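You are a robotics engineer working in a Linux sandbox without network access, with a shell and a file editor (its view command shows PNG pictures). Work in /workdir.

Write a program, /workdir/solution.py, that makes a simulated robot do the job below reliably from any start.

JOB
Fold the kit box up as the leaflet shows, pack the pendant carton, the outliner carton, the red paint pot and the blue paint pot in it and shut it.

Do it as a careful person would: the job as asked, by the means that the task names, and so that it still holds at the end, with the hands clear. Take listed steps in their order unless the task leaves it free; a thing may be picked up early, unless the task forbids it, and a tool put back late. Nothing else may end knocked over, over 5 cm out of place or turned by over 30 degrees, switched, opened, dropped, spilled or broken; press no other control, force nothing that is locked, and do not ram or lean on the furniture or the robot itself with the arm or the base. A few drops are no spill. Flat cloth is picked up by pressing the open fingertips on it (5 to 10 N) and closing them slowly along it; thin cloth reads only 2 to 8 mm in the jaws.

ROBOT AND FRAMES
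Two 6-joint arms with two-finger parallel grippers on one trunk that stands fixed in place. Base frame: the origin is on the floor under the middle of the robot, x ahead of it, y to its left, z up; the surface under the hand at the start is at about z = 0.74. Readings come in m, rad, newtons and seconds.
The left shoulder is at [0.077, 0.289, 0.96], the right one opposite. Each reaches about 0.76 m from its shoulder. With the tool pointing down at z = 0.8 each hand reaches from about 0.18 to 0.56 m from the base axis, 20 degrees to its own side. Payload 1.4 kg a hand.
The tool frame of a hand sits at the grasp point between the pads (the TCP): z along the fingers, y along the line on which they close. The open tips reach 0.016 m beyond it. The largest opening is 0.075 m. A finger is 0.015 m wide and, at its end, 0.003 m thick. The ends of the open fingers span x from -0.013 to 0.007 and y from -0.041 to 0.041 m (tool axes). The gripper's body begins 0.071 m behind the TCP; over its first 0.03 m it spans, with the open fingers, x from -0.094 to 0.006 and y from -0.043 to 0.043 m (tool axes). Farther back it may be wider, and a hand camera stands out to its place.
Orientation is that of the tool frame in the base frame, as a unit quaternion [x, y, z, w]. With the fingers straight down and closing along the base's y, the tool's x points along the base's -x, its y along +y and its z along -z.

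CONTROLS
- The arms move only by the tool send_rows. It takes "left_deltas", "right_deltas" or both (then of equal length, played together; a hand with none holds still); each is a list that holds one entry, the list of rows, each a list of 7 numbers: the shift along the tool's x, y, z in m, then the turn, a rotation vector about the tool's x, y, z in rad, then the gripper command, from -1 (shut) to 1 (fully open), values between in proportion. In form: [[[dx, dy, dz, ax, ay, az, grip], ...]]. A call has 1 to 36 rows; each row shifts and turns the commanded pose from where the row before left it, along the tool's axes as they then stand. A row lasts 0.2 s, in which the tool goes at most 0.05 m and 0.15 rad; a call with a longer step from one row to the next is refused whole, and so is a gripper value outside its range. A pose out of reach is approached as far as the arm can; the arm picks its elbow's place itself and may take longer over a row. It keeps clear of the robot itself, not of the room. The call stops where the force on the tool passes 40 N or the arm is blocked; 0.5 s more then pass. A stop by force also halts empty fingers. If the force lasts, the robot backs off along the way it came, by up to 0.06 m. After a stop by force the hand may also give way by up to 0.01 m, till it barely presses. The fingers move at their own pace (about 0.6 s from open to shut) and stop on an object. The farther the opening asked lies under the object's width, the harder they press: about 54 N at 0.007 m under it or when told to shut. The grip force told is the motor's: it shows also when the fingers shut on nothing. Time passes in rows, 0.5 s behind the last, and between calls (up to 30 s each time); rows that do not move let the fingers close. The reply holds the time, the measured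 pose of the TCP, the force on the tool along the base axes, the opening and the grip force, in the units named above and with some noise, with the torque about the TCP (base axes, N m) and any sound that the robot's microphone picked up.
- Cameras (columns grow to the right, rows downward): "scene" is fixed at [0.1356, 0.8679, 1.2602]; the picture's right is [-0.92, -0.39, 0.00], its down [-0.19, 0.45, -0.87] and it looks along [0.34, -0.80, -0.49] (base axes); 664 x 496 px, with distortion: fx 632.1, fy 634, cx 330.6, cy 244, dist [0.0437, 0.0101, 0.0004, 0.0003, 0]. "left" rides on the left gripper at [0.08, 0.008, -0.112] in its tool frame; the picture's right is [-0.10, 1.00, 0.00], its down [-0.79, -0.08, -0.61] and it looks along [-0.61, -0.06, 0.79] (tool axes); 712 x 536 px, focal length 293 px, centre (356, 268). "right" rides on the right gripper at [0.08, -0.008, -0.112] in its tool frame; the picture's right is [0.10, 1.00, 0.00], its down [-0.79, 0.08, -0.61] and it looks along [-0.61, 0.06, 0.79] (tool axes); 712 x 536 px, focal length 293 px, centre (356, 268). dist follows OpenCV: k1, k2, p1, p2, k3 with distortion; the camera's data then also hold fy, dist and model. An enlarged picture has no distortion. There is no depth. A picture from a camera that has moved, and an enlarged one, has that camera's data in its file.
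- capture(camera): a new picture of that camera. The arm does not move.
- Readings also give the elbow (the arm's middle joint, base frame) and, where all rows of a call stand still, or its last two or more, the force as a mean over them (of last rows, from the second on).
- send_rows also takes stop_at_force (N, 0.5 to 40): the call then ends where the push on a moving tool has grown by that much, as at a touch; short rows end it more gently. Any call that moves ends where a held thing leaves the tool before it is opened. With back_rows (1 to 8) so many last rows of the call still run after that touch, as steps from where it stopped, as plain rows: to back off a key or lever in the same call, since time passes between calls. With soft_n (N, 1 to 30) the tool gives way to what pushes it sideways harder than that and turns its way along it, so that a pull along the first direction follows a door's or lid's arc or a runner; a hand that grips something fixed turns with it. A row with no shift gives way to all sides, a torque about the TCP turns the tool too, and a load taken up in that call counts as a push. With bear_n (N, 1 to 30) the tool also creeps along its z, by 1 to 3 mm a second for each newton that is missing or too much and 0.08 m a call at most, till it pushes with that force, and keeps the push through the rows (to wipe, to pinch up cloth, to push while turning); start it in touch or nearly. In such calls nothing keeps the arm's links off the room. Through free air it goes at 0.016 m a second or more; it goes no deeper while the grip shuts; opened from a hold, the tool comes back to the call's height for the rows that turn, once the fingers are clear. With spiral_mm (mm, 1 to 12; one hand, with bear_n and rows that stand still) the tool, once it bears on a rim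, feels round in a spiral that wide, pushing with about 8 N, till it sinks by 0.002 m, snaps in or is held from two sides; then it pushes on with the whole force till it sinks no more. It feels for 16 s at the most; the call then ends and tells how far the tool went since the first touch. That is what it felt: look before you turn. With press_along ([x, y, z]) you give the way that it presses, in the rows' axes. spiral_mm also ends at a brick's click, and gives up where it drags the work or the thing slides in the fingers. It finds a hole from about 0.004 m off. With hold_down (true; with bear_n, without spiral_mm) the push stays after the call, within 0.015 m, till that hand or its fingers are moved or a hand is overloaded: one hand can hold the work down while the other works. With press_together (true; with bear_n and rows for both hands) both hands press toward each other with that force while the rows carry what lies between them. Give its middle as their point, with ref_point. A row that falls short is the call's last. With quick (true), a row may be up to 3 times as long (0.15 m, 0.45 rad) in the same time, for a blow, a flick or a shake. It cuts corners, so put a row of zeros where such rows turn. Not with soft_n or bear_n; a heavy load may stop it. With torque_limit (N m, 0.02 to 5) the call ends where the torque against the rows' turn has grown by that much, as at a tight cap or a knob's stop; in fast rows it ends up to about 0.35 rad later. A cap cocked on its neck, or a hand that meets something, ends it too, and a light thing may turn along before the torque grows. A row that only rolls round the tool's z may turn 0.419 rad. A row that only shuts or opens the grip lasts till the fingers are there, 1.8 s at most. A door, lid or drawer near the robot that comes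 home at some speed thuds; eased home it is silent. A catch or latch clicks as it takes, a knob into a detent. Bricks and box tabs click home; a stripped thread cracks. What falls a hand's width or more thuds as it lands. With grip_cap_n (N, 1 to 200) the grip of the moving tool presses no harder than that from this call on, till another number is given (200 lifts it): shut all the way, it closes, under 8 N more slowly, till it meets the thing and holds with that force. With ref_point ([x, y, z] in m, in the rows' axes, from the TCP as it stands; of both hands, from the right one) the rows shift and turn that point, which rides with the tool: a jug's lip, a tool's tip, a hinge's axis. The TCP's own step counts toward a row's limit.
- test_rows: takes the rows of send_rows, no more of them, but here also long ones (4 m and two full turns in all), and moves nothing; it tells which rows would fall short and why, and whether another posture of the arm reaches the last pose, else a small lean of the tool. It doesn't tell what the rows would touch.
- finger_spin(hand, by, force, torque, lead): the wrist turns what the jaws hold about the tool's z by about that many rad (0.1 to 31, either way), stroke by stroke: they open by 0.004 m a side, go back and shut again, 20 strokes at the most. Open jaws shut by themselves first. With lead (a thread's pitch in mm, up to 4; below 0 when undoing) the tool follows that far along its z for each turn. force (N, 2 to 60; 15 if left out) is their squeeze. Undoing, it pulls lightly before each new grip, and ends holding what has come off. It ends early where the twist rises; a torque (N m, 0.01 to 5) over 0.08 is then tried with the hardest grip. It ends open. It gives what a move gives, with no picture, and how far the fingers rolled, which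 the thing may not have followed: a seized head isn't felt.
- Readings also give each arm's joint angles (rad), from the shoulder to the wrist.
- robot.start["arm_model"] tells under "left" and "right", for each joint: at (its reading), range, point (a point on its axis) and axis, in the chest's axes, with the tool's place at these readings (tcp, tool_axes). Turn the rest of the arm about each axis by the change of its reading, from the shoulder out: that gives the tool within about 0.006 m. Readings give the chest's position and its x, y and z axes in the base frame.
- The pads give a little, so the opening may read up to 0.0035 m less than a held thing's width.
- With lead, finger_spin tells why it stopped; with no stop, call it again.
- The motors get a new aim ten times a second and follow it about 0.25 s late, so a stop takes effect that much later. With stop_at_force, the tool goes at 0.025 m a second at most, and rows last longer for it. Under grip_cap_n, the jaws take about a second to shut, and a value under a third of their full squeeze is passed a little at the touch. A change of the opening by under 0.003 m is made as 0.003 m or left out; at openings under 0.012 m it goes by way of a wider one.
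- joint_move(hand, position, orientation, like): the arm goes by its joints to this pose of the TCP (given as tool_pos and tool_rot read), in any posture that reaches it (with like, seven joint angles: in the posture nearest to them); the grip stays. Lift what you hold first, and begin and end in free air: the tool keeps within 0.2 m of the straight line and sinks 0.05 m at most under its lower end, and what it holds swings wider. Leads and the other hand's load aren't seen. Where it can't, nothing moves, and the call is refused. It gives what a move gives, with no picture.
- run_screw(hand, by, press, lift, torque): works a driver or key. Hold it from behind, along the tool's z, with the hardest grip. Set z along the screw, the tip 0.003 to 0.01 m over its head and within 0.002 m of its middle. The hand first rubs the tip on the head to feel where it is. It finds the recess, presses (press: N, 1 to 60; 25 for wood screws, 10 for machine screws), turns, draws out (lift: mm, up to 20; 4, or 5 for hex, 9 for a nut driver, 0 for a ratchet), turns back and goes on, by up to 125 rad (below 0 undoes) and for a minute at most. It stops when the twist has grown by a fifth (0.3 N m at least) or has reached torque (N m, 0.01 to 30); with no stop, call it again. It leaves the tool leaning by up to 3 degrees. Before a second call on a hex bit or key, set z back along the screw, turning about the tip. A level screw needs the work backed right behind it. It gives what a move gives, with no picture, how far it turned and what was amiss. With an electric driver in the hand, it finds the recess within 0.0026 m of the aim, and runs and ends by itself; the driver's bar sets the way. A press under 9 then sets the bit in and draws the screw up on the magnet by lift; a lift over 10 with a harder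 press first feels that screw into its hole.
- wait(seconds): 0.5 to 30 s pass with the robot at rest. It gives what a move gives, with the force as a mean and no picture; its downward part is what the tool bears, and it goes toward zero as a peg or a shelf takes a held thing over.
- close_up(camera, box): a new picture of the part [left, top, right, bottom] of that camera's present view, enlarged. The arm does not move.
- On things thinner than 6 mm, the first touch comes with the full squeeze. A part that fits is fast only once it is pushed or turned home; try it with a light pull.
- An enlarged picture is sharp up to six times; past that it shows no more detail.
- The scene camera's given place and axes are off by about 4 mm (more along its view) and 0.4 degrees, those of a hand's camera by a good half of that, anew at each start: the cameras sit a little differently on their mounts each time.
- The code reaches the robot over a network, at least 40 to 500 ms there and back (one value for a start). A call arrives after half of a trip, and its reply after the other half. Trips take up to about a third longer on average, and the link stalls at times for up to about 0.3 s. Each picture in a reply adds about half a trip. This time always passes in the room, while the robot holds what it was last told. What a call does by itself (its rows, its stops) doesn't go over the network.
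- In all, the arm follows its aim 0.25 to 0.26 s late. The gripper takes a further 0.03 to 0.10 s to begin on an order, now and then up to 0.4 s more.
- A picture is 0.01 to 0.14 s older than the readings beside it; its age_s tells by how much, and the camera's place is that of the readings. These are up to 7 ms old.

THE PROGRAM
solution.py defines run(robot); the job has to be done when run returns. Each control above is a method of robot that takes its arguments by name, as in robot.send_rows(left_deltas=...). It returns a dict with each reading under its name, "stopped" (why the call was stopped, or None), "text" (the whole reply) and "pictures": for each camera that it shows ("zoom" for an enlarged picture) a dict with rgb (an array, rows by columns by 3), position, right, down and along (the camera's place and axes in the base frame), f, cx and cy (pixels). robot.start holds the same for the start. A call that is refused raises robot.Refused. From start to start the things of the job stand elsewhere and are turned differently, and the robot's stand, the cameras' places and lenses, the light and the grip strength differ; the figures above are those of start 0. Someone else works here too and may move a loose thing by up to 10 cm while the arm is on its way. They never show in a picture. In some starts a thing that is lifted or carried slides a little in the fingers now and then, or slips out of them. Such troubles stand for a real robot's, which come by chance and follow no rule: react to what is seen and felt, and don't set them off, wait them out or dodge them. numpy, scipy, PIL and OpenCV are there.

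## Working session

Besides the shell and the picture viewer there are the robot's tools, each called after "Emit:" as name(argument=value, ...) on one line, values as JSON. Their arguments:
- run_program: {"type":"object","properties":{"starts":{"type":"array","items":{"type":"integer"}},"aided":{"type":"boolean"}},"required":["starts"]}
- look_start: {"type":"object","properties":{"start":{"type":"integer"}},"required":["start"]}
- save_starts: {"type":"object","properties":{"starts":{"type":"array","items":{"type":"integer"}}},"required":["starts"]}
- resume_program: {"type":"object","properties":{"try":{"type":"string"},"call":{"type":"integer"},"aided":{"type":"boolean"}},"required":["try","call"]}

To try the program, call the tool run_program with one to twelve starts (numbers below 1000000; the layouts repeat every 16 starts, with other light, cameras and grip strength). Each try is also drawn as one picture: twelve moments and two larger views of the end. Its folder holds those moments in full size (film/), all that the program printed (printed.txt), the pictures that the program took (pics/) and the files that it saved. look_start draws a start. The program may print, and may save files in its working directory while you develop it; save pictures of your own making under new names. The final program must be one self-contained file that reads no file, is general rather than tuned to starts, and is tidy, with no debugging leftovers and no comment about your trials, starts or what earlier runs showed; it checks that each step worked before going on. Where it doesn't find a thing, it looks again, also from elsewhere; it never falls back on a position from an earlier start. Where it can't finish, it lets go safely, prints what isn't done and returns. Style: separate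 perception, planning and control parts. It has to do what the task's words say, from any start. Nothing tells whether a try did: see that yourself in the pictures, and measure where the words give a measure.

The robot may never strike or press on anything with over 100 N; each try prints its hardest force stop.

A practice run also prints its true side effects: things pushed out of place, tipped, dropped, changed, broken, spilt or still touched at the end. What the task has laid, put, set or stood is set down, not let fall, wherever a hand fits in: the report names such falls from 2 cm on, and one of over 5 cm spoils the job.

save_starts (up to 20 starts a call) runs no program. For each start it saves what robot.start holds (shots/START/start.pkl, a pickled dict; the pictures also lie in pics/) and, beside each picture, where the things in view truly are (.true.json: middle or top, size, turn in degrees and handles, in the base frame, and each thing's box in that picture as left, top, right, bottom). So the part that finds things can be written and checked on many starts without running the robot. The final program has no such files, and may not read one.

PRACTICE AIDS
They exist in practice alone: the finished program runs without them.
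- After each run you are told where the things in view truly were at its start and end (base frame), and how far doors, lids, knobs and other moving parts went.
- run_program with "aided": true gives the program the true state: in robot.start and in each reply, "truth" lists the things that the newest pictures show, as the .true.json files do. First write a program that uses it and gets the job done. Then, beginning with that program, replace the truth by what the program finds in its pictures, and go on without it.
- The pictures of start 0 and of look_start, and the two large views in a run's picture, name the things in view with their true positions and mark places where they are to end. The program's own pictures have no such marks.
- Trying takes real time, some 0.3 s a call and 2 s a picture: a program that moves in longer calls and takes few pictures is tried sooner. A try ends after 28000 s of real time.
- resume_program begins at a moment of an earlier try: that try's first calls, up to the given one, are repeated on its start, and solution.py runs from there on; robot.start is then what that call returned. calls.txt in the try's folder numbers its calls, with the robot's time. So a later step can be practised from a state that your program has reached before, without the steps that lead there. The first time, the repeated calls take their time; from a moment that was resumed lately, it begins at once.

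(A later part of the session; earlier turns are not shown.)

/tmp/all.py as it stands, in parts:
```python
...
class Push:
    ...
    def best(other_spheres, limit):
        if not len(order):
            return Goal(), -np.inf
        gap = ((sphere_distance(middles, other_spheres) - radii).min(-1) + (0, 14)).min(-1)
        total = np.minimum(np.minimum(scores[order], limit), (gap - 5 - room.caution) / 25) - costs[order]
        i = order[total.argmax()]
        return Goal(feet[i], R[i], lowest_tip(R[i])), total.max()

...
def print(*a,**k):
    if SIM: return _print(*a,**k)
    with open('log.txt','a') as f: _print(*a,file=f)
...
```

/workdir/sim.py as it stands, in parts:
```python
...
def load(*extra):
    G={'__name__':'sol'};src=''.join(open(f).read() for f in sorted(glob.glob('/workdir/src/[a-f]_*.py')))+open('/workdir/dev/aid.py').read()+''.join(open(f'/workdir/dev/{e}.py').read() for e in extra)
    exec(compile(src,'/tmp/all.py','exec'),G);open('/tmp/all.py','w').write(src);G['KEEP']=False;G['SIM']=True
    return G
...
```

View /workdir/runs/069_start58/film.png

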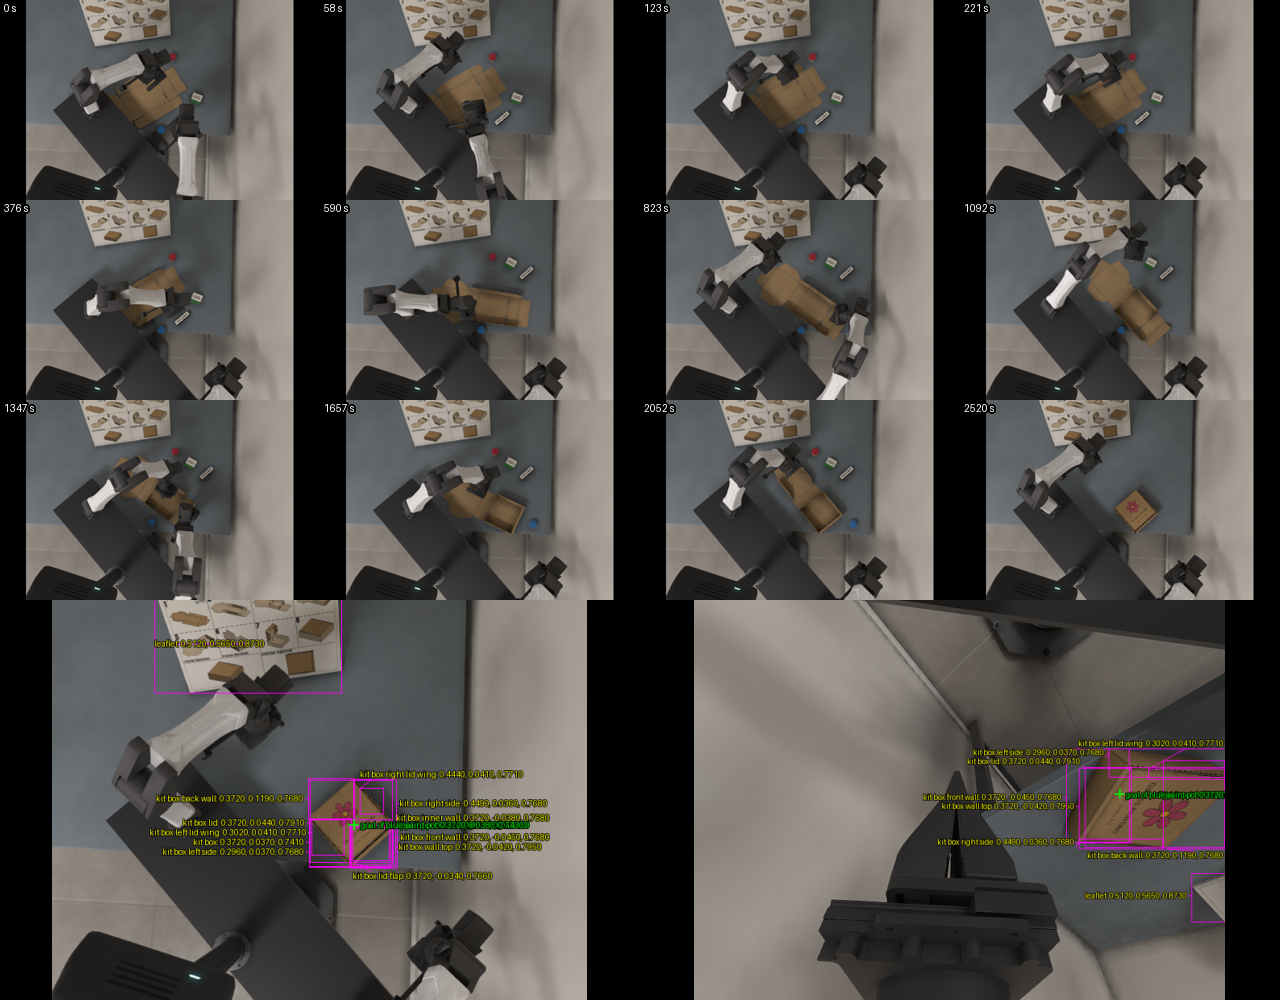

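```bash
cd /workdir && ls runs/069_start58 runs/069_start58/film && ls runs/069_start58/pics | wc -l && tail -5 runs/069_start58/calls.txt && sed -n 90,330p src/f_job.py
```

```text
runs/069_start58:
calls.txt
film
film.png
pics
printed.txt
solution.py

runs/069_start58/film:
00_0s.png
01_58s.png
02_123s.png
03_221s.png
04_376s.png
05_590s.png
06_823s.png
07_1092s.png
08_1347s.png
09_1657s.png
10_2052s.png
11_2520s.png
306
1051 2508.7 s capture
1052 2511.9 s send_rows
1053 2514.2 s send_rows
1054 2514.4 s capture
1055 2519.4 s send_rows
                    return rig.check_item(rig.view_from_above(wrong[-1].origin), wrong[-1])
        self.room.items.pop(name, None)
        raise Trouble(f"the {name} is nowhere to be seen")

    def in_the_way(self, item, boxes, gap):
        return any(item.distance(box.cloud() * (1, 1, 0) + (TABLE + 10) * Z).min() < gap for box in boxes)

    def clearing(self, boxes, item):
        return plan_clearing(self.arms, self.room, self.rig.parked_spheres(), item, boxes)

    def set_aside(self, item, boxes, gap):
        later = [next(stations(self.room, *place), self.room.box) for place in PLACES]
        self.move_item(item.name, partial(self.clearing, boxes + later),
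                       lambda item: not self.in_the_way(item, boxes, gap))

    def move_box(self, target):
        for _ in range(6):
            if self.room.box.apart(target) < self.NEAR:
                return
            stage, _ = plan_stage(self.arms, replace(self.room, items={}), target)
            way = swept(self.room.box, stage)
            for item in list(self.room.items.values()):
                if item.origin[2] == TABLE and self.in_the_way(item, way[2:], 14):
                    self.set_aside(item, way, 14)
            stage, plan = plan_stage(self.arms, self.room, target)
            slide_box(self.rig, plan)
            self.look_over(stage)

    def better_station(self, step, enough):
        """A place at which the box would lie better for a step, unless its plan has enough of a score already."""
        room = self.room
        bare = replace(room, items={name: item for name, item in room.items.items() if item.origin[2] > TABLE})
        best, target = step.plan(bare).score, None
        if best < enough and max(room.box.angles["side+"], room.box.angles["side-"]) > 50:
            for station in itertools.islice(stations(room, *step.place), 40):
                score = step.plan(replace(bare, box=station)).score if station.apart(room.box) > self.NEAR else -np.inf
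                if score > best + 0.05:
                    best, target = score, station
                if best >= step.good + 0.05:
                    break
        return target

    def arrange(self, step):
        """A plan for a step, after the box and the items were moved if they had to be."""
        room = self.room
        for enough in (step.good, step.good - 0.2, 0.1):
            target = self.better_station(step, enough)
            if target is None:
                break
            self.move_box(target)
        plan = step.plan(room)
        for gap in (30, 60, 90):
            for item in list(room.items.values()):
                if (item.origin[2] == TABLE and plan.score < step.good and self.in_the_way(item, [room.box], gap)
                        and step.plan(replace(room, items={})).score > plan.score + 0.1):
                    self.set_aside(item, [room.box], gap)
                    plan = step.plan(room)
        if plan.score < 0:
            raise Trouble("the hands cannot get at the box")
        return plan

    # --- Folding

    def recover(self, trouble, play=MAX_OPENING):
        print("Trying again:", trouble)
        self.room.caution += 8 * ("would meet" in str(trouble))
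        self.rig.withdraw(play)

    def look_over(self, expected, loose=()):
        for _ in range(3):
            try:
                return self.rig.inspect(expected, loose)
            except Trouble as trouble:
                self.recover(trouble)
                loose = [name for name in CREASES if name in loose or not (expected.latched and name in LATCHED)]
        raise Trouble("the box is not to be seen as it should be")

    def carry_out(self, step):
        room, name = self.room, step.creases[0]
        if room.box.angles[name] >= step.needless:
            return
        for attempt in range(8):
            room.attempt, before, plan = attempt, room.box.angles[name], None
            try:
                plan = self.arrange(step)
                expected = step.do(plan)
            except Trouble as trouble:
                self.recover(trouble)
                expected = {}
            self.look_over(room.box.folded(expected), step.creases[:1] if expected is LATCHED else step.creases)
            if room.box.angles[name] >= np.interp(attempt, (0, 4), (step.wanted, step.least)):
                return
            if plan and room.box.angles[name] < before + 3:
                room.misses += (plan,)
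        raise Trouble(f"{step.what} did not work")

    def levering(self, fold, place, wanted=None):
        """The steps that lift a panel off the table and, if an angle is wanted, push it far past square."""
        rig, name = self.rig, fold.name

        def plan_of(room):
            return plan_lever(self.arms, room, fold, rig.parked_spheres())

        def lift(plan):
            return {name: Levering(rig, plan).lift(37)}

        def push_over(plan):
            return {name: Levering(rig, plan).push_over()}

        steps = [Step(f"lifting the {name}", place, plan_of, lift, (name,), 35, 30, 0.7)]
        if wanted:
            steps.append(Step(f"folding the {name}", place, plan_of, push_over, (name,), wanted, wanted - 6, 0.7))
        return steps

    def pushing(self, what, place, plan_of, expected, wanted, least):
        def push(plan):
            Pushing(self.rig, plan).run()
            return expected

        return Step(what, place, lambda room: plan_of(self.arms, room), push, tuple(expected), wanted, least)

    def folding_steps(self):
        sides = [self.levering(Fold(name, 53, (0, -25, 25, -50, 50), 14, 27, 135, 7, 13), FOLDING_PLACE, 79)
                 for name in ("side+", "side-")]
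        steps = sum(sorted(sides, key=lambda steps: -steps[0].plan(replace(self.room, items={})).score), [])
        steps += self.levering(Fold("inner", 49.7, (0, -12, 12), 4, 18, 95), FOLDING_PLACE)
        steps += [replace(fold, what=f"checking the {fold.creases[0]}", needless=78) for _, fold in sides]
        for name, wanted in (("back ear+", 86), ("back ear-", 86), ("front ear+", 80), ("front ear-", 80)):
            plan_of = partial(plan_ear, name=name)
            steps.append(self.pushing(f"folding the {name}", FOLDING_PLACE, plan_of, {name: 90}, wanted, 70))
        steps.append(self.pushing("raising the front wall", ROLLING_PLACE, plan_raise,
                                  {"front": 44, "inner": 52}, 33, 25))
        steps.append(Step("latching the front wall", ROLLING_PLACE, lambda room: plan_latch(self.arms, room),
                          lambda plan: Latching(self.rig, plan).run(), ("front", "inner"), 84, 84))
        wings = ("wing-", "wing+") if self.room.box.lid_right else ("wing+", "wing-")
        for name, place in zip(wings, (FAR_WING_PLACE, NEAR_WING_PLACE)):
            steps += self.levering(Fold(name, 45, (230, 215, 245), 20, 34, 156, 7, nose=0), place, 86)
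        steps += self.levering(Fold("flap", 43, (0, -15, 15), 20, 30, 113, 0), SHUTTING_PLACE, 60)
        steps.append(self.pushing("raising the lid", SHUTTING_PLACE, plan_lift_lid, {"back": 36, "lid": 0}, 24, 15))
        return steps

    def shutting_step(self):
        def shut(plan):
            Closing(self.rig, plan).run()
            return SHUT

        return Step("shutting the lid", SHUTTING_PLACE, lambda room: plan_shut(self.arms, room), shut,
                    ("lid", "back", "flap"), 85, 83)

    # --- Packing

    def place_for_packing(self):
        for _ in range(3):
            try:
                self.move_box(next(stations(self.room, *SHUTTING_PLACE), self.room.box))
                return self.arrange(self.shutting_step())
            except Trouble as trouble:
                self.recover(trouble)
                self.look_over(self.room.box)

    def pack(self, name):
        def plan_of(item):
            plan = plan_packing(self.arms, self.room, self.rig.parked_spheres(), item)
            return plan if plan.score > 0 else self.clearing([self.room.box], item)

        self.move_item(name, plan_of, lambda item: leeway(self.room.box, item) > -1)

    def tasks(self):
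        """What is to be done, in order: pairs of words and an action."""
        tasks = [(step.what, partial(self.carry_out, step)) for step in self.folding_steps()]
        tasks.append(("placing the box", self.place_for_packing))
        tasks += [(f"packing the {item.name}", partial(self.pack, item.name)) for item in ITEMS]
        return tasks + [("shutting the lid", partial(self.carry_out, self.shutting_step()))]


def run(robot):
    job, left = Job(robot), ["everything"]
    try:
        job.take_stock()
        tasks = job.tasks()
        for number, (_, action) in enumerate(tasks):
            left = [what for what, _ in tasks[number:]]
            job.room.start_afresh()
            action()
        print("The box is folded, packed and shut.")
    except Exception as trouble:
        print(f"Stopped: {trouble}. Not done: {', '.join(left)}.")
    try:
        job.rig.withdraw()
        for hand in job.rig.hands.values():
            job.rig.park(hand)
    except Trouble as trouble:
        print(f"The hands could not be parked: {trouble}.")
```

```bash
cd /workdir && grep -n "^class Closing" -A112 src/e_control.py && grep -v "send_rows$\|capture$\|wait$" runs/069_start52/calls.txt | head; python3 - <<'EOF'
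import json
print(json.load(open('/workdir/runs/069_start52/pics/000_left.json')).keys())
EOF
```

```text
647:class Closing:
648-    """Carries out a plan for shutting the lid."""
649-
650-    def __init__(self, rig, plan):
651-        self.rig, self.plan, self.box = rig, plan, rig.room.box
652-        self.rear, self.fore = Pushing(rig, plan.over), Pushing(rig, plan.tuck)
653-
654-    def measure(self, angles):
655-        """Gives the view, after the box was fitted to it."""
656-        rig = self.rig
657-        rig.expect(rig.room.box.folded(angles), 7, 3)
658-        view = rig.view(self.fore.hand)
659-        if not rig.confirm([view], ("lid", "flap"), sure=0.7):
660-            raise Trouble("the lid is not to be seen as it should be")
661-        return view
662-
663-    def bend_flap(self):
664-        """Gives the box once the flap's edge hangs over its inside."""
665-        room, self.fore.shift = self.rig.room, np.zeros(3)
666-        self.measure({"back": 90, "lid": AJAR})
667-        strokes = self.plan.flap_strokes(room.box)
668-        for limit in (-67, -69, -71):
669-            self.fore.follow(strokes)
670-            view = self.measure({"flap": 265 - room.box.angles["back"] - room.box.angles["lid"]})
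671-            box = room.box.folded({"flap": measure_flap(view, room.box)})
672-            if flap_edge(box)[0] > limit:
673-                return box
674-            strokes = self.plan.flap_strokes(box)[-1:]
675-        self.fore.follow(self.plan.back_off.path[-1:])
676-        raise Trouble("the flap does not go in")
677-
678-    def run(self):
679-        rig, plan, rear, fore = self.rig, self.plan, self.rear, self.fore
680-        rig.park(rear.hand)
681-        rear.stop_with(plan.stop.path)
682-        rear.approach()
683-        rear.follow(plan.over.path[1:])
684-        fore.shift, rear.foot = rear.shift, None
685-        fore.follow(plan.back_off.path)
686-        box = self.bend_flap()
687-        shift, astray = box.at(0, -70, 0) - self.box.at(0, -70, 0), rear.hand.where() - plan.over.path[-1].p
688-        for angle, lower, tuck in zip(LOWERING, plan.lower.path, plan.tuck.path):
689-            rear.step(lower)
690-            fore.shift = shift + (rear.hand.where() - lower.p - astray) * (1, 1, 0)
691-            if angle > box.angles["lid"] - 3:
692-                fore.step(tuck)
693-        rear.step(plan.lower.path[-1])
694-        fore.follow(plan.press.path)
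695-        fore.let_go()
696-
697-
698-def slide_box(rig, plan):
699-    """Takes the blank by a raised side and slides it to another place."""
700-    hand, path = rig.hands[plan.hand], plan.path
701-    rig.park(rig.other(hand))
702-    rig.travel(hand, path[0])
703-    shift = rig.sight(hand, rig.room.box, path[1].p)
704-    hand.move(*(replace(goal, p=goal.p + shift) for goal in path[1:4]), grip_cap=20)
705-    hand.move(*path[4:-2])
706-    hand.move(Goal(hand.where()), Goal(grip=path[-1].grip))
707-    hand.move(Goal(hand.where() + path[-1].p - path[-2].p))
708-
709-
710-def pull_item(rig, plan, item):
711-    hand, (over, top, end) = rig.hands[plan.hand], plan.path
712-    shift = rig.check_item(rig.view_from_above(item.origin), item).origin - item.origin
713-    rig.park(rig.other(hand))
714-    rig.travel(hand, replace(over, p=over.p + shift))
715-    foot = hand.touch_down(top.p + shift, PULL)
716-    hand.move(Goal(foot + end.p - top.p, force=-PULL * Z, speed=5), Goal(force=-PULL * Z))
717-    item = rig.room.items[item.name] = replace(item, origin=item.origin + shift + (hand.where() - foot) * (1, 1, 0))
718-    hand.move(Goal(hand.where() + STANDOFF * Z, speed=8))
719-    rig.check_item(rig.view_from_above(item.origin), item, 25)
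720-
721-
722-class Carrying:
723-    """Takes an item and sets it down elsewhere."""
724-
725-    SQUEEZE = 16.0
726-
727-    def __init__(self, rig, plan):
728-        self.rig, self.plan, self.hand = rig, plan, rig.hands[plan.hand]
729-        self.above = HOVER + 25 * (plan.target.origin[2] > TABLE or plan.item.origin[2] > TABLE)
730-
731-    @property
732-    def holding(self):
733-        return abs(self.hand.opening - self.plan.width) < 7 and self.hand.grip == 0
734-
735-    def check_hold(self):
736-        if not self.holding:
737-            raise Trouble(f"the {self.plan.item.name} is not in the jaws")
738-
739-    def take(self):
740-        """Gives the item as it stood."""
741-        rig, plan, hand = self.rig, self.plan, self.hand
742-        rig.park(rig.other(hand))
743-        rig.travel(hand, plan.goal(plan.item, self.above, 16))
744-        item = rig.check_item(rig.view(hand), plan.item)
745-        hand.move(plan.goal(item, 35))
746-        hand.lower_to(plan.goal(item).p, 25, 0)
747-        hand.move(Goal(grip=0), *[Goal()] * 4, grip_cap=self.SQUEEZE)
748-        self.check_hold()
749-        del rig.room.items[item.name]
750-        return item
751-
752-    def bring(self, target):
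753-        """Gives the target as it is seen from over it."""
754-        rig, plan, hand = self.rig, self.plan, self.hand
755-        self.check_hold()
756-        rig.travel(hand, replace(plan.goal(target, self.above), grip=0.0), 45.0)
757-        self.check_hold()
758-        if target.origin[2] == TABLE:
759-            return target
105 248.0 s joint_move
700 1654.3 s joint_move
dict_keys(['position', 'right', 'down', 'along', 'f', 'cx', 'cy', 'age_s'])
```

```bash
cd /workdir && cat > t/inbox.py <<'EOF'
import sys,glob,cv2,numpy as np,json
out=[]
for d in sorted(glob.glob(f'/workdir/runs/{sys.argv[1]}_*')):
    P=sorted(glob.glob(d+'/pics/*.png'),key=lambda p:int(p.split('/')[-1].split('_')[0]))[-22:];best=(-1,None)
    for k,p in enumerate(P):
        im=cv2.imread(p).astype(float);b,g,r=im[...,0],im[...,1],im[...,2]
        M=[((b-r)/(b+10)>.5),((r-np.maximum(g,b))/(r+10)>.5),((g-np.maximum(r,b))/(g+30)>.2)]
        if min(m.sum() for m in M)<60: continue
        C=np.array([np.median(np.argwhere(m),0) for m in M]);s=min(m.sum() for m in M)*(np.ptp(C,axis=0).max()<170)*(1+k/10)
        if s>best[0]: best=(s,p,C.mean(0))
    if best[1] is None: out.append(np.zeros((300,300,3),np.uint8));continue
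    im=cv2.getRectSubPix(cv2.imread(best[1]),(300,300),(float(best[2][1]),float(best[2][0])));cv2.putText(im,d.split('start')[-1],(4,20),0,.7,(0,255,255),2);out.append(im)
while len(out)%6: out.append(out[0]*0)
cv2.imwrite('/tmp/m.png',np.vstack([np.hstack(out[i:i+6]) for i in range(0,len(out),6)]))
EOF
python3 t/inbox.py 069; sed -n 759,800p src/e_control.py
```

```text
            return target
        held = replace(target, origin=hand.where() - plan.height * Z)
        shift = rig.sight(hand, rig.room.box, target.origin, [np.vstack([held.rim(0), held.rim(held.size[2])])])
        return replace(target, origin=target.origin + shift)

    def set_down(self, target):
        hand, goal = self.hand, self.plan.goal(target)
        hand.move(replace(goal, p=goal.p + self.above * Z))
        hand.settle(goal.p)
        hand.lower_to(goal.p, 30, 5)
        self.check_hold()
        hand.move(Goal(grip=self.plan.width + 8), Goal(), Goal())
        hand.move(Goal(hand.aimed()[0] + (self.above + 5) * Z, speed=10))
        try:
            self.rig.check_item(self.rig.view(hand), target)
        except Trouble:
            self.rig.check_item(self.rig.view_from_above(target.origin), target)

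    def run(self):
        source = self.take()
        try:
            self.hand.move(self.plan.goal(source, self.above))
            self.set_down(self.bring(self.plan.target))
        except Trouble:
            if self.holding:
                self.hand.move(Goal(vec(*self.hand.where()[:2], self.plan.goal(source, self.above).p[2]), speed=10))
                self.set_down(self.bring(source))
            raise
```

View /tmp/m.png

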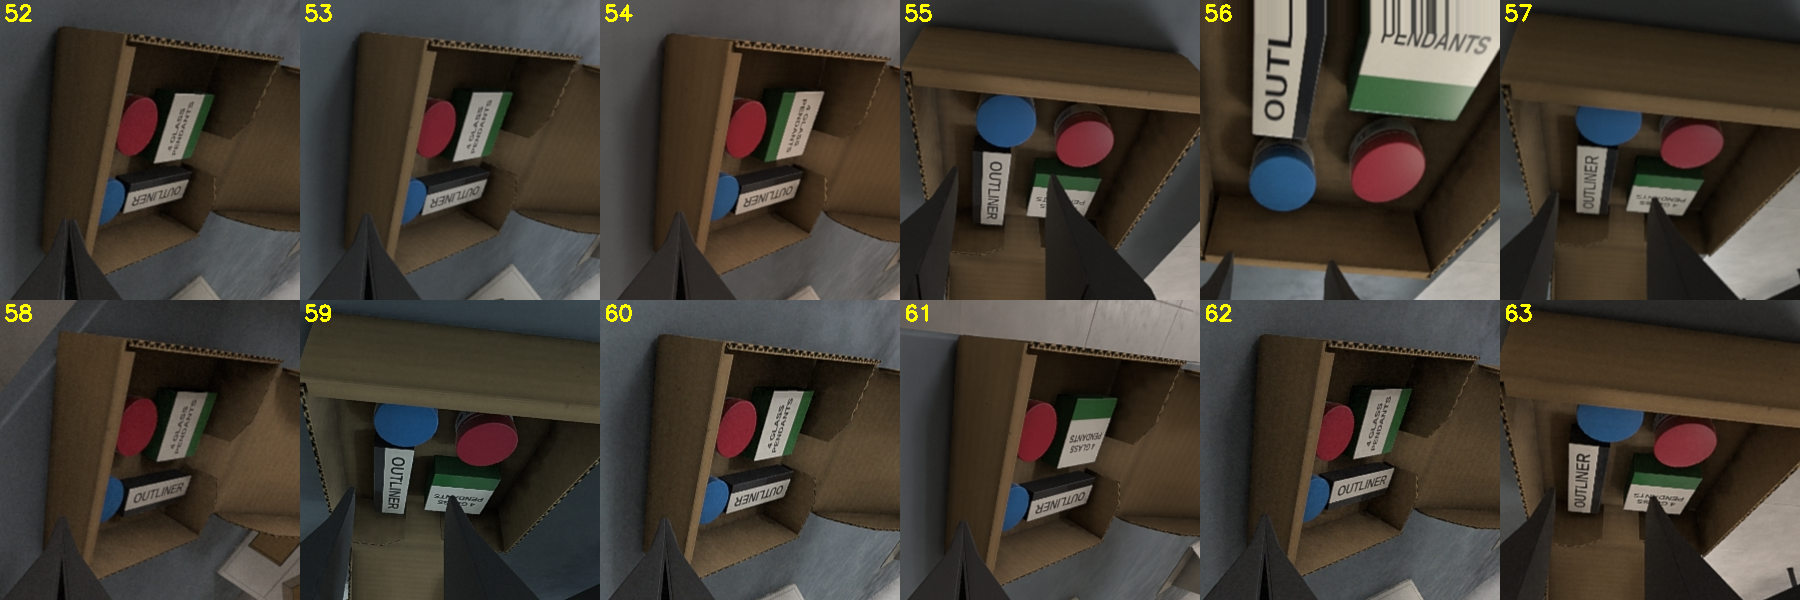

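```bash
cd /workdir && for r in 060 061 062 063 064 065 066 067 069; do for d in runs/${r}_*; do f=$d/log.txt; [ -f $f ] || f=$d/printed.txt; grep -h "Trying again\|Stopped" $f 2>/dev/null | sed "s|^|${d#runs/} |" ; done; done | sed 's/(the readings are from.*//; s/the \(left\|right\) arm did not get through: //; s/Trying again: //; s/_start/ /' | cut -c1-130
```

```text
063 10 stopped in row 5 (left hand): the force on the tool passed its limit at 40 N 
063 16 the blue paint pot is not where it should be
063 16 the red paint pot is not where it should be
063 18 stopped in row 4 (left hand): the force on the tool passed its limit at 40 N 
063 18 the pendant carton is not in the jaws
063 18 row 4 (row 4: the arm would meet the robot's body; short by 0.003 m and 0.0 rad)
063 19 stopped in row 4 (right hand): the force on the tool passed its limit at 40 N 
063 19 stopped in row 2 (left hand): the force on the tool passed its limit at 40 N 
063 20 stopped in row 4 (left hand): the force on the tool passed its limit at 40 N 
063 21 stopped in row 2 (left hand): the force on the tool passed its limit at 40 N 
063 22 the pendant carton is not in the jaws
063 23 stopped in row 3 (left hand): the force on the tool passed its limit at 40 N 
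063 23 stopped in row 3 (left hand): the force on the tool passed its limit at 40 N 
063 23 the outliner carton is not in the jaws
063 26 stopped in row 2 (left hand): the force on the tool passed its limit at 40 N 
063 26 stopped in row 7 (left hand): the force on the tool passed its limit at 40 N 
064 28 stopped in row 1 (left hand): the force on the tool passed its limit at 40 N 
064 28 stopped in row 2 (left hand): the force on the tool passed its limit at 40 N 
064 29 the red paint pot is not where it should be
064 30 the red paint pot is not where it should be
064 30 row 1 (row 1: the arm would meet the robot's body; short by 0.007 m and 0.0 rad)
064 30 the blue paint pot is not in the jaws
064 30 row 1 (row 1: the arm would meet the robot's body; short by 0.008 m and 0.0 rad)
064 31 the pendant carton is not in the jaws
064 31 the red paint pot is not where it should be
064 32 the red paint pot is not where it should be
064 33 row 1 (row 1: the arm would meet the other arm; short by 0.004 m and 0.017 rad)
064 33 stopped in row 2 (left hand): the force on the tool passed its limit at 40 N 
064 35 the pendant carton is not in the jaws
064 36 stopped in row 3 (left hand): the force on the tool passed its limit at 40 N 
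064 36 stopped in row 3 (left hand): the force on the tool passed its limit at 40 N 
064 36 stopped in row 3 (left hand): the force on the tool passed its limit at 40 N 
064 37 the outliner carton is not in the jaws
064 38 row 1 (row 1: the arm would meet the other arm; short by 0.004 m and 0.017 rad)
064 38 the outliner carton is not in the jaws
064 38 the lid is not to be seen as it should be
064 38 the box is not where it was
064 40 stopped in row 2 (right hand): the force on the tool passed its limit at 40 N 
064 40 the red paint pot is not where it should be
067 42 stopped in row 14 (right hand): the arm was blocked; the commanded pose is now the measured one
067 42 stopped in row 4 (right hand): the arm was blocked (forearm on something outside); the commanded pose is now the measured o
067 42 stopped in row 7 (right hand): the arm was blocked; the commanded pose is now the measured one
067 42 Stopped: blank, table, leaflet and items were not all found. Not done: everything.
067 45 stopped in row 4 (right hand): the force on the tool passed its limit at 40 N 
067 45 stopped in row 4 (left hand): the force on the tool passed its limit at 40 N 
067 46 row 4 (row 4: the arm would meet the robot's body; short by 0.003 m and 0.0 rad)
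067 47 row 2 (row 2: the arm would meet the other arm; short by 0.008 m and 0.0 rad)
067 48 stopped in row 1 (right hand): the force on the tool passed its limit at 40 N 
067 48 stopped in row 5 (left hand): the arm was blocked (hand on something outside); the commanded pose is now the measured one
067 49 row 1 (row 1: the arm would meet the other arm; short by 0.011 m and 0.035 rad)
069 52 stopped in row 4 (left hand): the force on the tool passed its limit at 40 N 
069 52 stopped in row 3 (left hand): the force on the tool passed its limit at 40 N 
069 53 stopped in row 3 (right hand): the force on the tool passed its limit at 40 N 
069 54 row 16 (row 16: the arm would meet the other arm; short by 0.022 m and 0.087 rad)
069 54 row 2 (row 2: the arm would meet the other arm; short by 0.008 m and 0.0 rad)
069 55 row 1 (row 1: the arm would meet the robot's body; short by 0.003 m and 0.035 rad)
069 55 stopped in row 3 (left hand): the force on the tool passed its limit at 40 N 
069 56 stopped in row 4 (left hand): the force on the tool passed its limit at 40 N 
069 57 stopped in row 2 (right hand): the force on the tool passed its limit at 40 N 
069 60 stopped in row 7 (left hand): the force on the tool passed its limit at 40 N 
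069 61 row 1 (row 1: the arm would meet the robot's body; short by 0.012 m and 0.087 rad)
069 62 row 2 (row 2: the arm would meet the robot's body; short by 0.004 m and 0.035 rad)
```

```bash
cd /workdir && sed -n 1,285p src/e_control.py
```

```text
# ======================================================================================
# Control
# ======================================================================================

class Link:
    """Calls the robot and keeps its latest readings."""

    def __init__(self, robot):
        self.robot, self.readings, self.clicks = robot, dict(robot.start), 0

    def call(self, control, **arguments):
        try:
            reply = getattr(self.robot, control)(**arguments)
        except self.robot.Refused as refusal:
            raise Trouble(f"the robot refused {control}: {refusal}") from refusal
        self.readings.update(reply)
        self.clicks += reply.get("heard", "").count("click")
        return reply


class Hand:
    """Moves one arm. The joints are soft, so friction and the wanted force are added to the commands."""

    ASTRAY = 0.045  # a joint's lag in free air which shows that the robot's commanded pose is another one

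    def __init__(self, link, name):
        self.link, self.name, self.arm = link, name, Arm(name, link.robot.start)
        self.aim = self.command = self.arm.start_joints
        self.heading, self.trim, self.force = np.zeros(6), np.zeros(6), np.zeros(3)
        self.tip, self.grip = TIP, self.opening
        self.sag = vec(0, 0.003, 0.004, 0, 0, 0)  # refined after each swing through free air
        self.adrift = False  # after a stop, the robot's commanded pose is known only roughly

    @property
    def q(self):
        return np.array(self.link.readings[self.name + "_joint angles"])[MOVING_JOINTS]

    @property
    def opening(self):
        return self.link.readings[self.name + "_opening"] * 1e3

    @property
    def squeeze(self):
        return self.link.readings[self.name + "_gripper_force"]

    def where(self, tip=None):
        """Measured place of a point of the tool."""
        q = self.q - GIVE * self.arm.torques(self.q, self.force, self.tip)
        p, R = self.arm.true_pose(q)
        return p + R @ (self.tip if tip is None else tip)

    def aimed(self):
        p, R = self.arm.true_pose(self.aim)
        return p + R @ self.tip, R

    def lag(self):
        """How far the joints are behind their commands, beyond what friction and weight explain."""
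        return self.command - self.q + self.sag - self.arm.dead_band(self.q) * self.heading

    def pushing(self):
        """The force that the tip exerts, from how far the joints lag."""
        torque = STIFFNESS * self.lag()
        levers = np.stack([self.arm.torques(self.q, axis, self.tip) for axis in (X, Y, Z)], 1)
        weight = 1 / (STIFFNESS * DEAD_BAND)
        return np.linalg.lstsq(levers * weight[:, None], torque * weight, rcond=None)[0]

    def correct(self, most):
        """Adds to the next commands what the joints fall short by, up to a pushing force of most."""
        wanted = self.aim + GIVE * self.arm.torques(self.aim, self.force, self.tip)
        self.trim = self.trim + 0.6 * (wanted - self.q)
        self.trim *= most / max(np.linalg.norm(self.pushing()), most)

    def spheres(self):
        return np.column_stack(self.arm.spheres(self.q, self.opening))

    def move(self, *goals, grip_cap=None):
        """Goes straight from goal to goal."""
        (p, R), tip, grip, force, rows = self.aimed(), self.tip, self.grip, self.force, []
        for goal in goals:
            end_tip = tip if goal.tip is None else goal.tip
            end_R = R if goal.R is None else goal.R
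            end_p = p + R @ (end_tip - tip) if goal.p is None else goal.p
            grip = grip if goal.grip is None else goal.grip
            swing = log_rot(R.T @ end_R)
            shift = np.linalg.norm(end_p - end_R @ end_tip - p + R @ tip)
            count = max(shift / goal.speed, np.linalg.norm(swing) / min(0.11, goal.speed / 100),
                        np.linalg.norm(goal.force - force) / 4, 1)
            share = np.linspace(0, 1, int(np.ceil(count - 1e-3)) + 1)[1:, None]
            turns, tips = R @ exp_rot(share * swing), tip + share * (end_tip - tip)
            aims = self.arm.true_joints(p + share * (end_p - p) - apply(turns, tips), turns)
            rows += zip(aims, tips, force + share * (goal.force - force), [grip] * len(aims))
            p, R, tip, force = end_p, end_R, end_tip, goal.force
        self.play(rows, grip_cap)

    def regain(self):
        """Tells the robot its commanded pose outright, as rows only shift it."""
        q = np.clip(self.q, self.arm.limits[0] + 0.03, self.arm.limits[1] - 0.03)
        p, R = self.arm.pose(q)
        with suppress(Trouble):
            self.link.call("joint_move", hand=self.name, position=(p / 1e3).tolist(),
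                           orientation=Rotation.from_matrix(R).as_quat().tolist(), like=np.insert(q, 2, 0).tolist())
            self.aim, self.command, self.heading, self.adrift = q, q, np.zeros(6), False

    def swing(self, route, grip):
        """Goes by the joints through free air."""
        for way in (route, route[-1:]):
            if self.adrift:
                self.regain()
            rows, q, self.trim = [], self.aim, np.zeros(6)
            for end in way:
                for share in np.linspace(0, 1, int(np.abs(end - q).max() / 0.08) + 2)[1:]:
                    rows.append((q + share * (end - q), self.tip, np.zeros(3), grip))
                q = end
            self.play(rows)
            if np.abs(self.lag()).max() < self.ASTRAY:
                break
            self.adrift = True
        self.sag = self.sag - 0.2 * np.clip(self.lag(), -0.015, 0.015)

    def play(self, rows, grip_cap=None):
        """A row holds the joints' aim, the point of the tool that presses, its force, and the opening."""
        states, sources, aim, command, heading = [], [], self.aim, self.command, self.heading
        for number, (next_aim, tip, force, grip) in enumerate(rows + rows[-1:]):
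            if self.arm.margin(next_aim) < min(self.arm.margin(self.aim), 0) - 0.06:
                raise Trouble(f"the {self.name} hand cannot reach where it has to go")
            heading = np.clip(heading + (next_aim - aim) / 0.002, -1, 1)
            torque = self.arm.torques(next_aim, force, tip)
            target = (next_aim + self.trim - self.sag + self.arm.dead_band(next_aim) * heading
                      + torque * (1 / STIFFNESS + GIVE))
            target = np.clip(target, self.arm.limits[0] + 0.01, self.arm.limits[1] - 0.01)
            p, R = self.arm.pose(np.array([command, target]))
            parts = int(max(np.linalg.norm(p[1] - p[0]) / 46, np.linalg.norm(log_rot(R[0].T @ R[1])) / 0.14)) + 1
            states += [(command + (target - command) * (k + 1) / parts, next_aim, heading, tip, force, grip)
                       for k in range(parts)]
            sources += [min(number, len(rows) - 1)] * parts
            aim, command = next_aim, target
        for first in range(0, len(states), 36):
            interrupted = self.send(states[first:first + 36], grip_cap)
            if interrupted is not None:
                return self.play(rows[sources[first + interrupted]:], grip_cap)

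    def send(self, states, grip_cap):
        """Gives the row at which the call ended because the jaws lost their load, if it did."""
        p, R = self.arm.pose(np.array([self.command] + [state[0] for state in states]))
        grips = np.clip([2 * state[-1] / MAX_OPENING - 1 for state in states], -1, 1)
        back = transposed(R[:-1])
        rows = np.column_stack([apply(back, np.diff(p, axis=0)) / 1e3, log_rot(back @ R[1:]), grips])
        options = {} if grip_cap is None else {"grip_cap_n": grip_cap}
        reply = self.link.call("send_rows", **{self.name + "_deltas": [rows.tolist()]}, **options)
        hitch = reply["stopped"] or next((text for key, text in reply.items() if "out of reach" in key), "")
        number = re.search(r"row (\d+)", hitch)
        row = min(int(number[1]), len(states)) - 1 if number else len(states) - 1
        self.command, self.aim, self.heading, self.tip, self.force, self.grip = states[row]
        self.adrift = self.adrift or bool(hitch)
        if reply["stopped"]:
            self.halt()
        if "left the tool" in hitch:
            return row
        if hitch:
            self.trim = np.zeros(6)
            raise Trouble(f"the {self.name} arm did not get through: {hitch}")

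    def halt(self):
        """After a stop, the robot holds the pose that the hand is in."""
        self.command = self.aim = self.q
        self.heading, self.force, self.adrift = np.zeros(6), np.zeros(3), True

    def wait(self, seconds):
        stopped = self.link.call("wait", seconds=seconds).get("stopped")
        if stopped:
            if self.name + " hand" in stopped:
                self.halt()
            raise Trouble(f"an arm did not hold still: {stopped}")

    def settle(self, p):
        """Corrects the aim till the tip is over p."""
        for _ in range(3):
            miss = (p - self.where()) * (1, 1, 0)
            if np.linalg.norm(miss) < 1.5:
                break
            self.move(Goal(self.aimed()[0] + 0.8 * miss))

    def lower_to(self, p, above, beyond):
        """Comes down on p from straight above, and aims somewhat beyond it."""
        self.move(Goal(p + above * Z))
        self.settle(p)
        self.move(Goal(vec(*self.aimed()[0][:2], p[2] - beyond), speed=4))

    def touch_down(self, p, force):
        """Sets the tip on the surface at p and presses. Returns where it stands."""
        self.lower_to(p, 9, 6)
        foot = self.where()
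        self.move(Goal(foot, force=-force * Z))
        return foot


class Rig:
    """Both hands, and what they know of the room."""

    PARKING = block_points((250, 290), (330, 280), (930, 1000))
    LOOKOUT = vec(320, 130, 1000)
    SURVEY = [(vec(330, 110, 1000), -90, -8, 0), (vec(420, 180, 1050), -10, -25, 0),  # of the left hand
              (vec(370, 310, 1050), 40, -18, -18), (vec(320, 290, 1000), 55, -8, 0)]

    def __init__(self, robot):
        self.link, self.room = Link(robot), Room()
        self.hands = {name: Hand(self.link, name) for name in HANDS}
        self.arms = {name: hand.arm for name, hand in self.hands.items()}
        self.tracker = Tracker(self.arms)
        self.survey_shifts = itertools.cycle([vec(0, 0, 0), vec(20, 35, -15), vec(-10, -30, -10)])

    def other(self, hand):
        return self.hands[HANDS[hand.name == "left"]]

    # --- Moving through free air

    def parking(self, hand):
        """Joint angles at which a hand is out of the way."""
        p = self.PARKING * (1, -hand.arm.mirror[1], 1)
        R = np.array([DOWN] * len(p))
        score = ease(hand.arm, self.room, p, R, TIP, 0, working=False, room_for=25.0)
        return hand.arm.true_joints(p - R @ TIP, R)[np.argmax(score - 0.02 * np.arange(len(p)))]

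    def parked_spheres(self):
        """For each hand, where the other one is when it is parked."""
        return {name: np.column_stack(self.other(hand).arm.spheres(self.parking(self.other(hand)), 0))
                for name, hand in self.hands.items()}

    def swing(self, hand, q, grip, margin=30.0):
        if hand.arm.margin(q) < -0.06:
            raise Trouble(f"the {hand.name} hand cannot reach where it has to go")
        if np.abs(q - hand.aim).max() > 0.03 or grip != hand.grip:
            self.tracker.forget_posture(hand.name)
            hand.swing(plan_route(hand.arm, self.room, hand.aim, q, max(grip, hand.opening), margin,
                                  others=self.other(hand).spheres()), grip)

    def park(self, hand):
        self.swing(hand, self.parking(hand), 0)

    def travel(self, hand, goal, margin=30.0):
        hand.tip = goal.tip
        self.swing(hand, hand.arm.true_joints(goal.p - goal.R @ goal.tip, goal.R), goal.grip, margin)

    def make_way(self, hand, spheres):
        """Parks the other hand unless it is well clear of the spheres that a hand will sweep."""
        other = self.other(hand).spheres()
        if (sphere_distance(other[:, :3], spheres) - other[:, 3]).min() < 60:
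            self.park(self.other(hand))

    def lift_off(self, hand):
        """Stops pressing and draws a hand back along its fingers, tilting them if the arm needs that."""
        foot, hand.trim = hand.where(), np.zeros(6)
        tilts = sorted(block_points(*[(0, -10, 10, -20, 20, -35, 35)] * 2, (0,)), key=np.linalg.norm)
        turns = exp_rot(np.radians(tilts)) @ hand.aimed()[1]
        ends = foot - 85 * turns[..., 2]
        free = ease(hand.arm, self.room, ends, turns, hand.tip, hand.opening, others=self.other(hand).spheres())
        best = np.argmax(np.where(turns[:, 2, 2] < -0.5, np.minimum(free, 0.4), -99))
        hand.move(Goal(foot + 3 * Z), Goal(ends[best], turns[best], speed=15))

    def withdraw(self, play=MAX_OPENING):
        """Both hands let go of whatever they touch."""
        waiting = [hand for hand in sorted(self.hands.values(), key=lambda hand: np.linalg.norm(hand.force))
                   if self.room.clearance(*hand.arm.spheres(hand.q, hand.opening), working=False) < 15]
        for hand in waiting * 3:
            if hand in waiting:
                hand.trim = np.zeros(6)
                with suppress(Trouble):
                    grip = min(hand.opening + play, MAX_OPENING) if hand.opening > 2 else 0
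                    hand.move(Goal(hand.where(), grip=grip), *[Goal()] * 3)
                    self.lift_off(hand)
                    waiting.remove(hand)

    # --- Looking

    def view(self, hand, obstacles=()):
        picture, other = self.link.call("capture", camera=hand.name)["pictures"][hand.name], self.other(hand)
        return View(hand.arm, hand.opening, picture, [*obstacles, *hulls_of_arm(other.arm, other.q, other.opening)])

    def take_in(self, view, radius=24):
        share = self.tracker.see(view, radius)
        self.room.box = self.tracker.box()
        return share
```

```bash
cd /workdir && ls bak bak/064 && diff <(sed -n '/^class Carrying/,$p' runs/064_start37/solution.py | head -70) <(sed -n '/^class Carrying/,$p' runs/069_start52/solution.py | head -70); for s in 063_start18 063_start22 063_start23 064_start30 064_start31 064_start35 064_start37 064_start38; do echo == $s; grep -B3 -A1 "not in the jaws" runs/$s/log.txt | cut -c1-170; done
```

```text
bak:
054
055
057
063
064
067
068
069
s44
src_1748
src_1900
src_1909
src_1959
src_2030

bak/064:
a_geometry.py
b_models.py
c_perception.py
d_planning.py
e_control.py
f_job.py
51c51,54
<         self.rig.check_item(self.rig.view(hand), target)
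---
>         try:
>             self.rig.check_item(self.rig.view(hand), target)
>         except Trouble:
>             self.rig.check_item(self.rig.view_from_above(target.origin), target)
68,70d70
< 
< FOLDING_PLACE, ROLLING_PLACE, SHUTTING_PLACE = (372, 40, 0), (372, 125, 14), (372, 15, 0)  # x, y and yaw of the box
< FAR_WING_PLACE, NEAR_WING_PLACE = (395, 0, 22), (387, 18, -4)
== 063_start18
  carry pend right 1.38 [ 515 -252] (-30 -21,12) -> [346  52 743] (90 -0,-24)
    seen (array([ 2, -1]), np.int64(2)) w68.1 true [-4 -1  0] 0
STOP 794 stopped in row 8 (right hand): the held thing left the tool; the commanded pose is now the
Trying again: the pendant carton is not in the jaws
  box [370  17] 0 [ 6 -2]  | 91 92
== 063_start22
== packing the pendant carton (call 957, t 2365, real 1124)
  carry pend right 1.36 [ 593 -240] (-40 -18,15) -> [343  49 743] (90 -0,-24)
    seen (array([-3, -2]), np.int64(-2)) w68.3 true [-1 -3  0] 0
Trying again: the pendant carton is not in the jaws
  box [367  14] 0 [-3  1] top=78/86 inner=101/93 be+=90/84 | 92 93
== 063_start23
== packing the outliner carton (call 925, t 2176, real 1028)
  carry outl right 1.29 [ 407 -279] (0 -24,-0) -> [406  46 743] (89 -0,-24)
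    seen (array([-3, -3]), np.int64(-4)) w45.0 true [-4 -3  0] 0
Trying again: the outliner carton is not in the jaws
  box [372  14] -1 [ 0 -4]  | 93[0] 91 93
== 064_start30
  carry blue right 1.33 [ 248 -249] (-90 0,12) -> [395 -25 743] (90 0,-12)
    seen (array([-3, -3]), np.int64(0)) w55.0 true [-5 -4  0] 0
STOP 928 stopped in row 9 (right hand): the held thing left the tool; the commanded pose is now the
Trying again: the blue paint pot is not in the jaws
  box [367  12] 0 [ 2 -2] be-=96/89 | 82[1] 90 91 92 91
== 064_start31
== packing the pendant carton (call 884, t 2321, real 1017)
  carry pend right 1.14 [ 468 -279] (-20 -22,8) -> [351  48 743] (90 0,-24)
    seen (array([ 2, -3]), np.int64(0)) w67.6 true [-2  1  0] 0
Trying again: the pendant carton is not in the jaws
  box [375  13] 0 [ 4 -4] be+=93/88 be-=99/91 | 93 97
== 064_start35
== packing the pendant carton (call 905, t 2378, real 1046)
  carry pend right 1.33 [ 464 -228] (40 -18,-15) -> [345  53 743] (90 -0,-24)
    seen (array([4, 0]), np.int64(6)) w68.1 true [ 1 -1  0] 0
Trying again: the pendant carton is not in the jaws
  box [370  18] 0 [ 3 -2] top=78/86 inner=101/93 | 91 94
== 064_start37
== packing the outliner carton (call 892, t 2171, real 974)
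  carry outl right 1.41 [ 479 -219] (-20 -22,8) -> [401  45 743] (90 -0,-24)
    seen (array([7, 0]), np.int64(4)) w44.9 true [3 6 0] 0
Trying again: the outliner carton is not in the jaws
  box [368  13] 0 [ 3 -1] be+=94/88 | 96[1] 88 93 93 86
== 064_start38
== packing the outliner carton (call 836, t 2326, real 999)
  carry outl right 1.35 [ 395 -195] (40 -18,-15) -> [405  45 743] (90 0,-24)
    seen (array([-3, -5]), np.int64(0)) w44.6 true [-6  0  0] 0
Trying again: the outliner carton is not in the jaws
  box [373  14] 0 [ 1 -2] top=79/86 inner=101/93 | 97[1] 90 93
```

```bash
cd /workdir && for s in 063_start16 064_start29 064_start30 064_start31 064_start32 064_start40; do echo == $s; grep -B2 "not where it should be" runs/$s/log.txt | grep -v Trying | cut -c1-130; done; for s in 063_start18 063_start22 063_start23 064_start30 064_start31 064_start35 064_start37 064_start38; do echo == $s $(grep -h "The box is folded\|^Stopped" runs/$s/log.txt | cut -c1-60); grep -A6 "not in the jaws" runs/$s/log.txt | grep "carry\|pull" | head -1| cut -c1-170; done; cat dev/aid.py | head -75
```

```text
== 063_start16
  carry blue right 1.48 [ 329 -153] (60 -0,-0) -> [ 290 -260  740] (60 -0,-0)
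    seen None w55.4 true [85 37  0] 0
--
    seen (array([0, 3]), np.int64(0)) w55.4 true [-3  4  0] 0
    seen None w46.8 true [1 2 0] 0
== 064_start29
    seen (array([ 2, -1]), np.int64(0)) w55.3 true [-3 -1  0] 0
    seen None w46.7 true [-3  2  0] 0
== 064_start30
  carry red  left 1.41 [ 245 -156] (-120 12,21) -> [340 -13 743] (-120 12,21)
    seen None w55.2 true [-28  53   0] 0
== 064_start31
    seen (array([2, 2]), np.int64(0)) w55.3 true [-3  2  0] 0
    seen None w47.5 true [-1  5  0] 0
== 064_start32
    seen (array([1, 4]), np.int64(0)) w55.5 true [0 4 0] 0
    seen None w46.7 true [-2  0  0] 0
== 064_start40
    seen (array([-1,  4]), np.int64(0)) w55.2 true [-1  0  0] 0
    seen None w46.8 true [ 3 -1  0] 0
== 063_start18
  carry pend right 1.36 [ 514 -252] (60 -12,-21) -> [345  52 743] (90 -0,-24)
== 063_start22
  carry pend right 1.34 [ 532 -244] (48 -16,-18) -> [342  48 743] (90 -0,-24)
== 063_start23
  carry outl right 1.29 [ 490 -237] (-2 -24,1) -> [406  44 743] (89 -0,-24)
== 064_start30
  carry blue right 1.11 [ 224 -224] (90 -0,-12) -> [394 -27 743] (90 -0,-12)
== 064_start31
  carry pend right 1.33 [ 453 -370] (-20 -22,8) -> [350  47 743] (90 0,-24)
== 064_start35
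  carry pend right 1.32 [ 538 -251] (-56 -13,20) -> [345  52 743] (90 -0,-24)
== 064_start37
  carry outl right 1.29 [ 481 -131] (-28 -21,11) -> [401  43 743] (90 -0,-24)
== 064_start38
  carry outl right 1.32 [ 374 -125] (36 -19,-14) -> [406  44 743] (90 0,-24)


# ---- development harness ----
import pickle,time,traceback
np.set_printoptions(precision=1,suppress=True,linewidth=200)
NAMES={'right side':'side+','left side':'side-','right front ear':'front ear+','left front ear':'front ear-','right back ear':'back ear+','left back ear':'back ear-','front wall':'front','wall top':'top','inner wall':'inner','back wall':'back','lid':'lid','right lid wing':'wing+','left lid wing':'wing-','lid flap':'flap'}
SHORT=lambda n:''.join(w[0] for w in n.rstrip('+-').split())+n[-1] if n[-1] in '+-' else n
_print=print
def print(*a,**k):
    if SIM: return _print(*a,**k)
    with open('log.txt','a') as f: _print(*a,file=f)
KEEP=True;VERB=set();WATCH=[];UNTIL=None;SIM=False;NOW=['']
I=lambda v:np.round(v).astype(int)
class Spy:
    "counts calls, keeps truth, pictures and the state for resuming"
    def __init__(s,robot,start=None):
        s.r=robot;s.start=start or robot.start;s.Refused=getattr(robot,'Refused',RuntimeError);s.n=0;s.time=0;s.things={};s.ang={};s.shots=[];s.marks={};s.rig=None;s.eat(robot.start);s.log=[];s.k=0
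    def eat(s,r):
        s.fresh={}
        for t in r.get('truth',[]):
            s.things[t['name']]=t
            if 'now' in t: s.fresh[NAMES[t['name'][8:]]]=t['now']
        s.ang.update(s.fresh)
    def __getattr__(s,k):
        def f(**kw):
            r=getattr(s.r,k)(**kw);s.n+=1;s.time=r.get('time_s',0) or s.time
            if r.get('heard'): print('SOUND',s.n,r['heard'])
            if r.get('stopped'): print('STOP',s.n,r['stopped'][:90])
            if k in('capture','close_up'):
                s.eat(r);pic=dict(list(r['pictures'].values())[0]);pic['rgb']=cv2.imencode('.png',pic['rgb'])[1] if KEEP and k=='capture' and pic['rgb'] is not None else None
                s.shots.append(dict(n=s.n,cam=kw['camera'],pic=pic,truth=r.get('truth'),ang=dict(s.ang),fresh=dict(s.fresh),q={h:x.q for h,x in s.rig.hands.items()},ws={h:x.opening for h,x in s.rig.hands.items()},step=NOW[0]))
            return r
        return f
    def box(s):
        t=s.things['kit box'];return Box(turn(Z,t['yaw']),vec(t['centre'][0]*1e3,t['centre'][1]*1e3,740),{**dict.fromkeys(PANELS,0.),**s.ang})
    def mark(s,name):
        g=s.rig;g.room.misses=();s.marks[name]=dict(n=s.n,task=name,order=s.order,ang=dict(s.ang),things=dict(s.things),room=pickle.dumps(plain(g.room)),tracker=(g.tracker.state,g.tracker.covariance),clicks=g.link.clicks,readings={k:v for k,v in g.link.readings.items() if k[:4] in('left','righ')},hands={h:{k:v for k,v in vars(x).items() if k not in('link','arm')} for h,x in g.hands.items()})
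    def save(s): pickle.dump(dict(shots=s.shots,marks=s.marks,log=s.log,start={**s.start,'pictures':{c:{k:v for k,v in p.items() if k!='rgb'} for c,p in s.start['pictures'].items()}}),open('data.pkl','wb'))
def plain(o):
    if hasattr(o,'__dataclass_fields__'): return ('@',type(o).__name__,{k:plain(v) for k,v in vars(o).items()})
    if isinstance(o,dict): return {k:plain(v) for k,v in o.items()}
    return o
def unplain(o):
    if isinstance(o,tuple) and len(o)==3 and isinstance(o[0],str) and o[0]=='@': return globals()[o[1]](**{k:unplain(v) for k,v in o[2].items()})
    if isinstance(o,dict): return {k:unplain(v) for k,v in o.items()}
    return o
def restore(job,S):
    rig=job.rig;SPY.n=S['n'];SPY.ang=S['ang'];SPY.things=S['things'];vars(rig.room).update(vars(unplain(pickle.loads(S['room']))));rig.tracker.adopt(*S['tracker']);rig.link.clicks=S['clicks']
    for h,d in S['hands'].items(): vars(rig.hands[h]).update(d)
def run(robot):
    global SPY
    S=globals().get('STATE');SPY=Spy(robot,S and S['start']);job=Job(SPY);SPY.rig=job.rig;t0=time.time()
    try:
        if S: restore(job,S);job.rig.link.readings.update(S['readings']);job.rig.link.readings.update(robot.start)
        else: job.take_stock();print('table',I(job.room.table.origin[:2]),job.room.table.yaw,*[n[:3]+str(I(i.origin[:2])) for n,i in job.room.items.items()])
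        tasks=job.tasks();SPY.order=[w for w,_ in tasks]
        if S: tasks.sort(key=lambda t:S['order'].index(t[0]) if t[0] in S['order'] else SPY.order.index(t[0]));tasks=tasks[[w for w,_ in tasks].index(S['task']):];SPY.order=S['order']
        for what,action in tasks:
            SPY.mark(what);NOW[0]=what;print(f'== {what} (call {SPY.n}, t {SPY.time:.0f}, real {time.time()-t0:.0f})')
            if UNTIL and UNTIL in what: break
            job.room.start_afresh();action()
        else: print('DONE')
    except Trouble as e: print('TROUBLE',e)
    except Exception: print(traceback.format_exc())
    try:
        job.rig.withdraw()
        for h in job.rig.hands.values(): job.rig.park(h)
    except Exception as e: print('parking',e)
    print('end call',SPY.n,'t %.0f'%SPY.time)
    if not SIM: SPY.save()
def zoom(P,half=130):
    cam=SPY.start['pictures']['scene'];d=np.array(P)/1e3-cam['position'];z=d@np.array(cam['along'])
    u=cam['f']*(d@np.array(cam['right']))/z+cam['cx'];v=cam['f']*(d@np.array(cam['down']))/z+cam['cy'];r=half/1e3*cam['f']/z
    u=np.clip(u,r,664-r);v=np.clip(v,r*.75,496-r*.75)
    SPY.close_up(camera='scene',box=[float(x) for x in(u-r,v-r*.747,u+r,v+r*.747)])
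```

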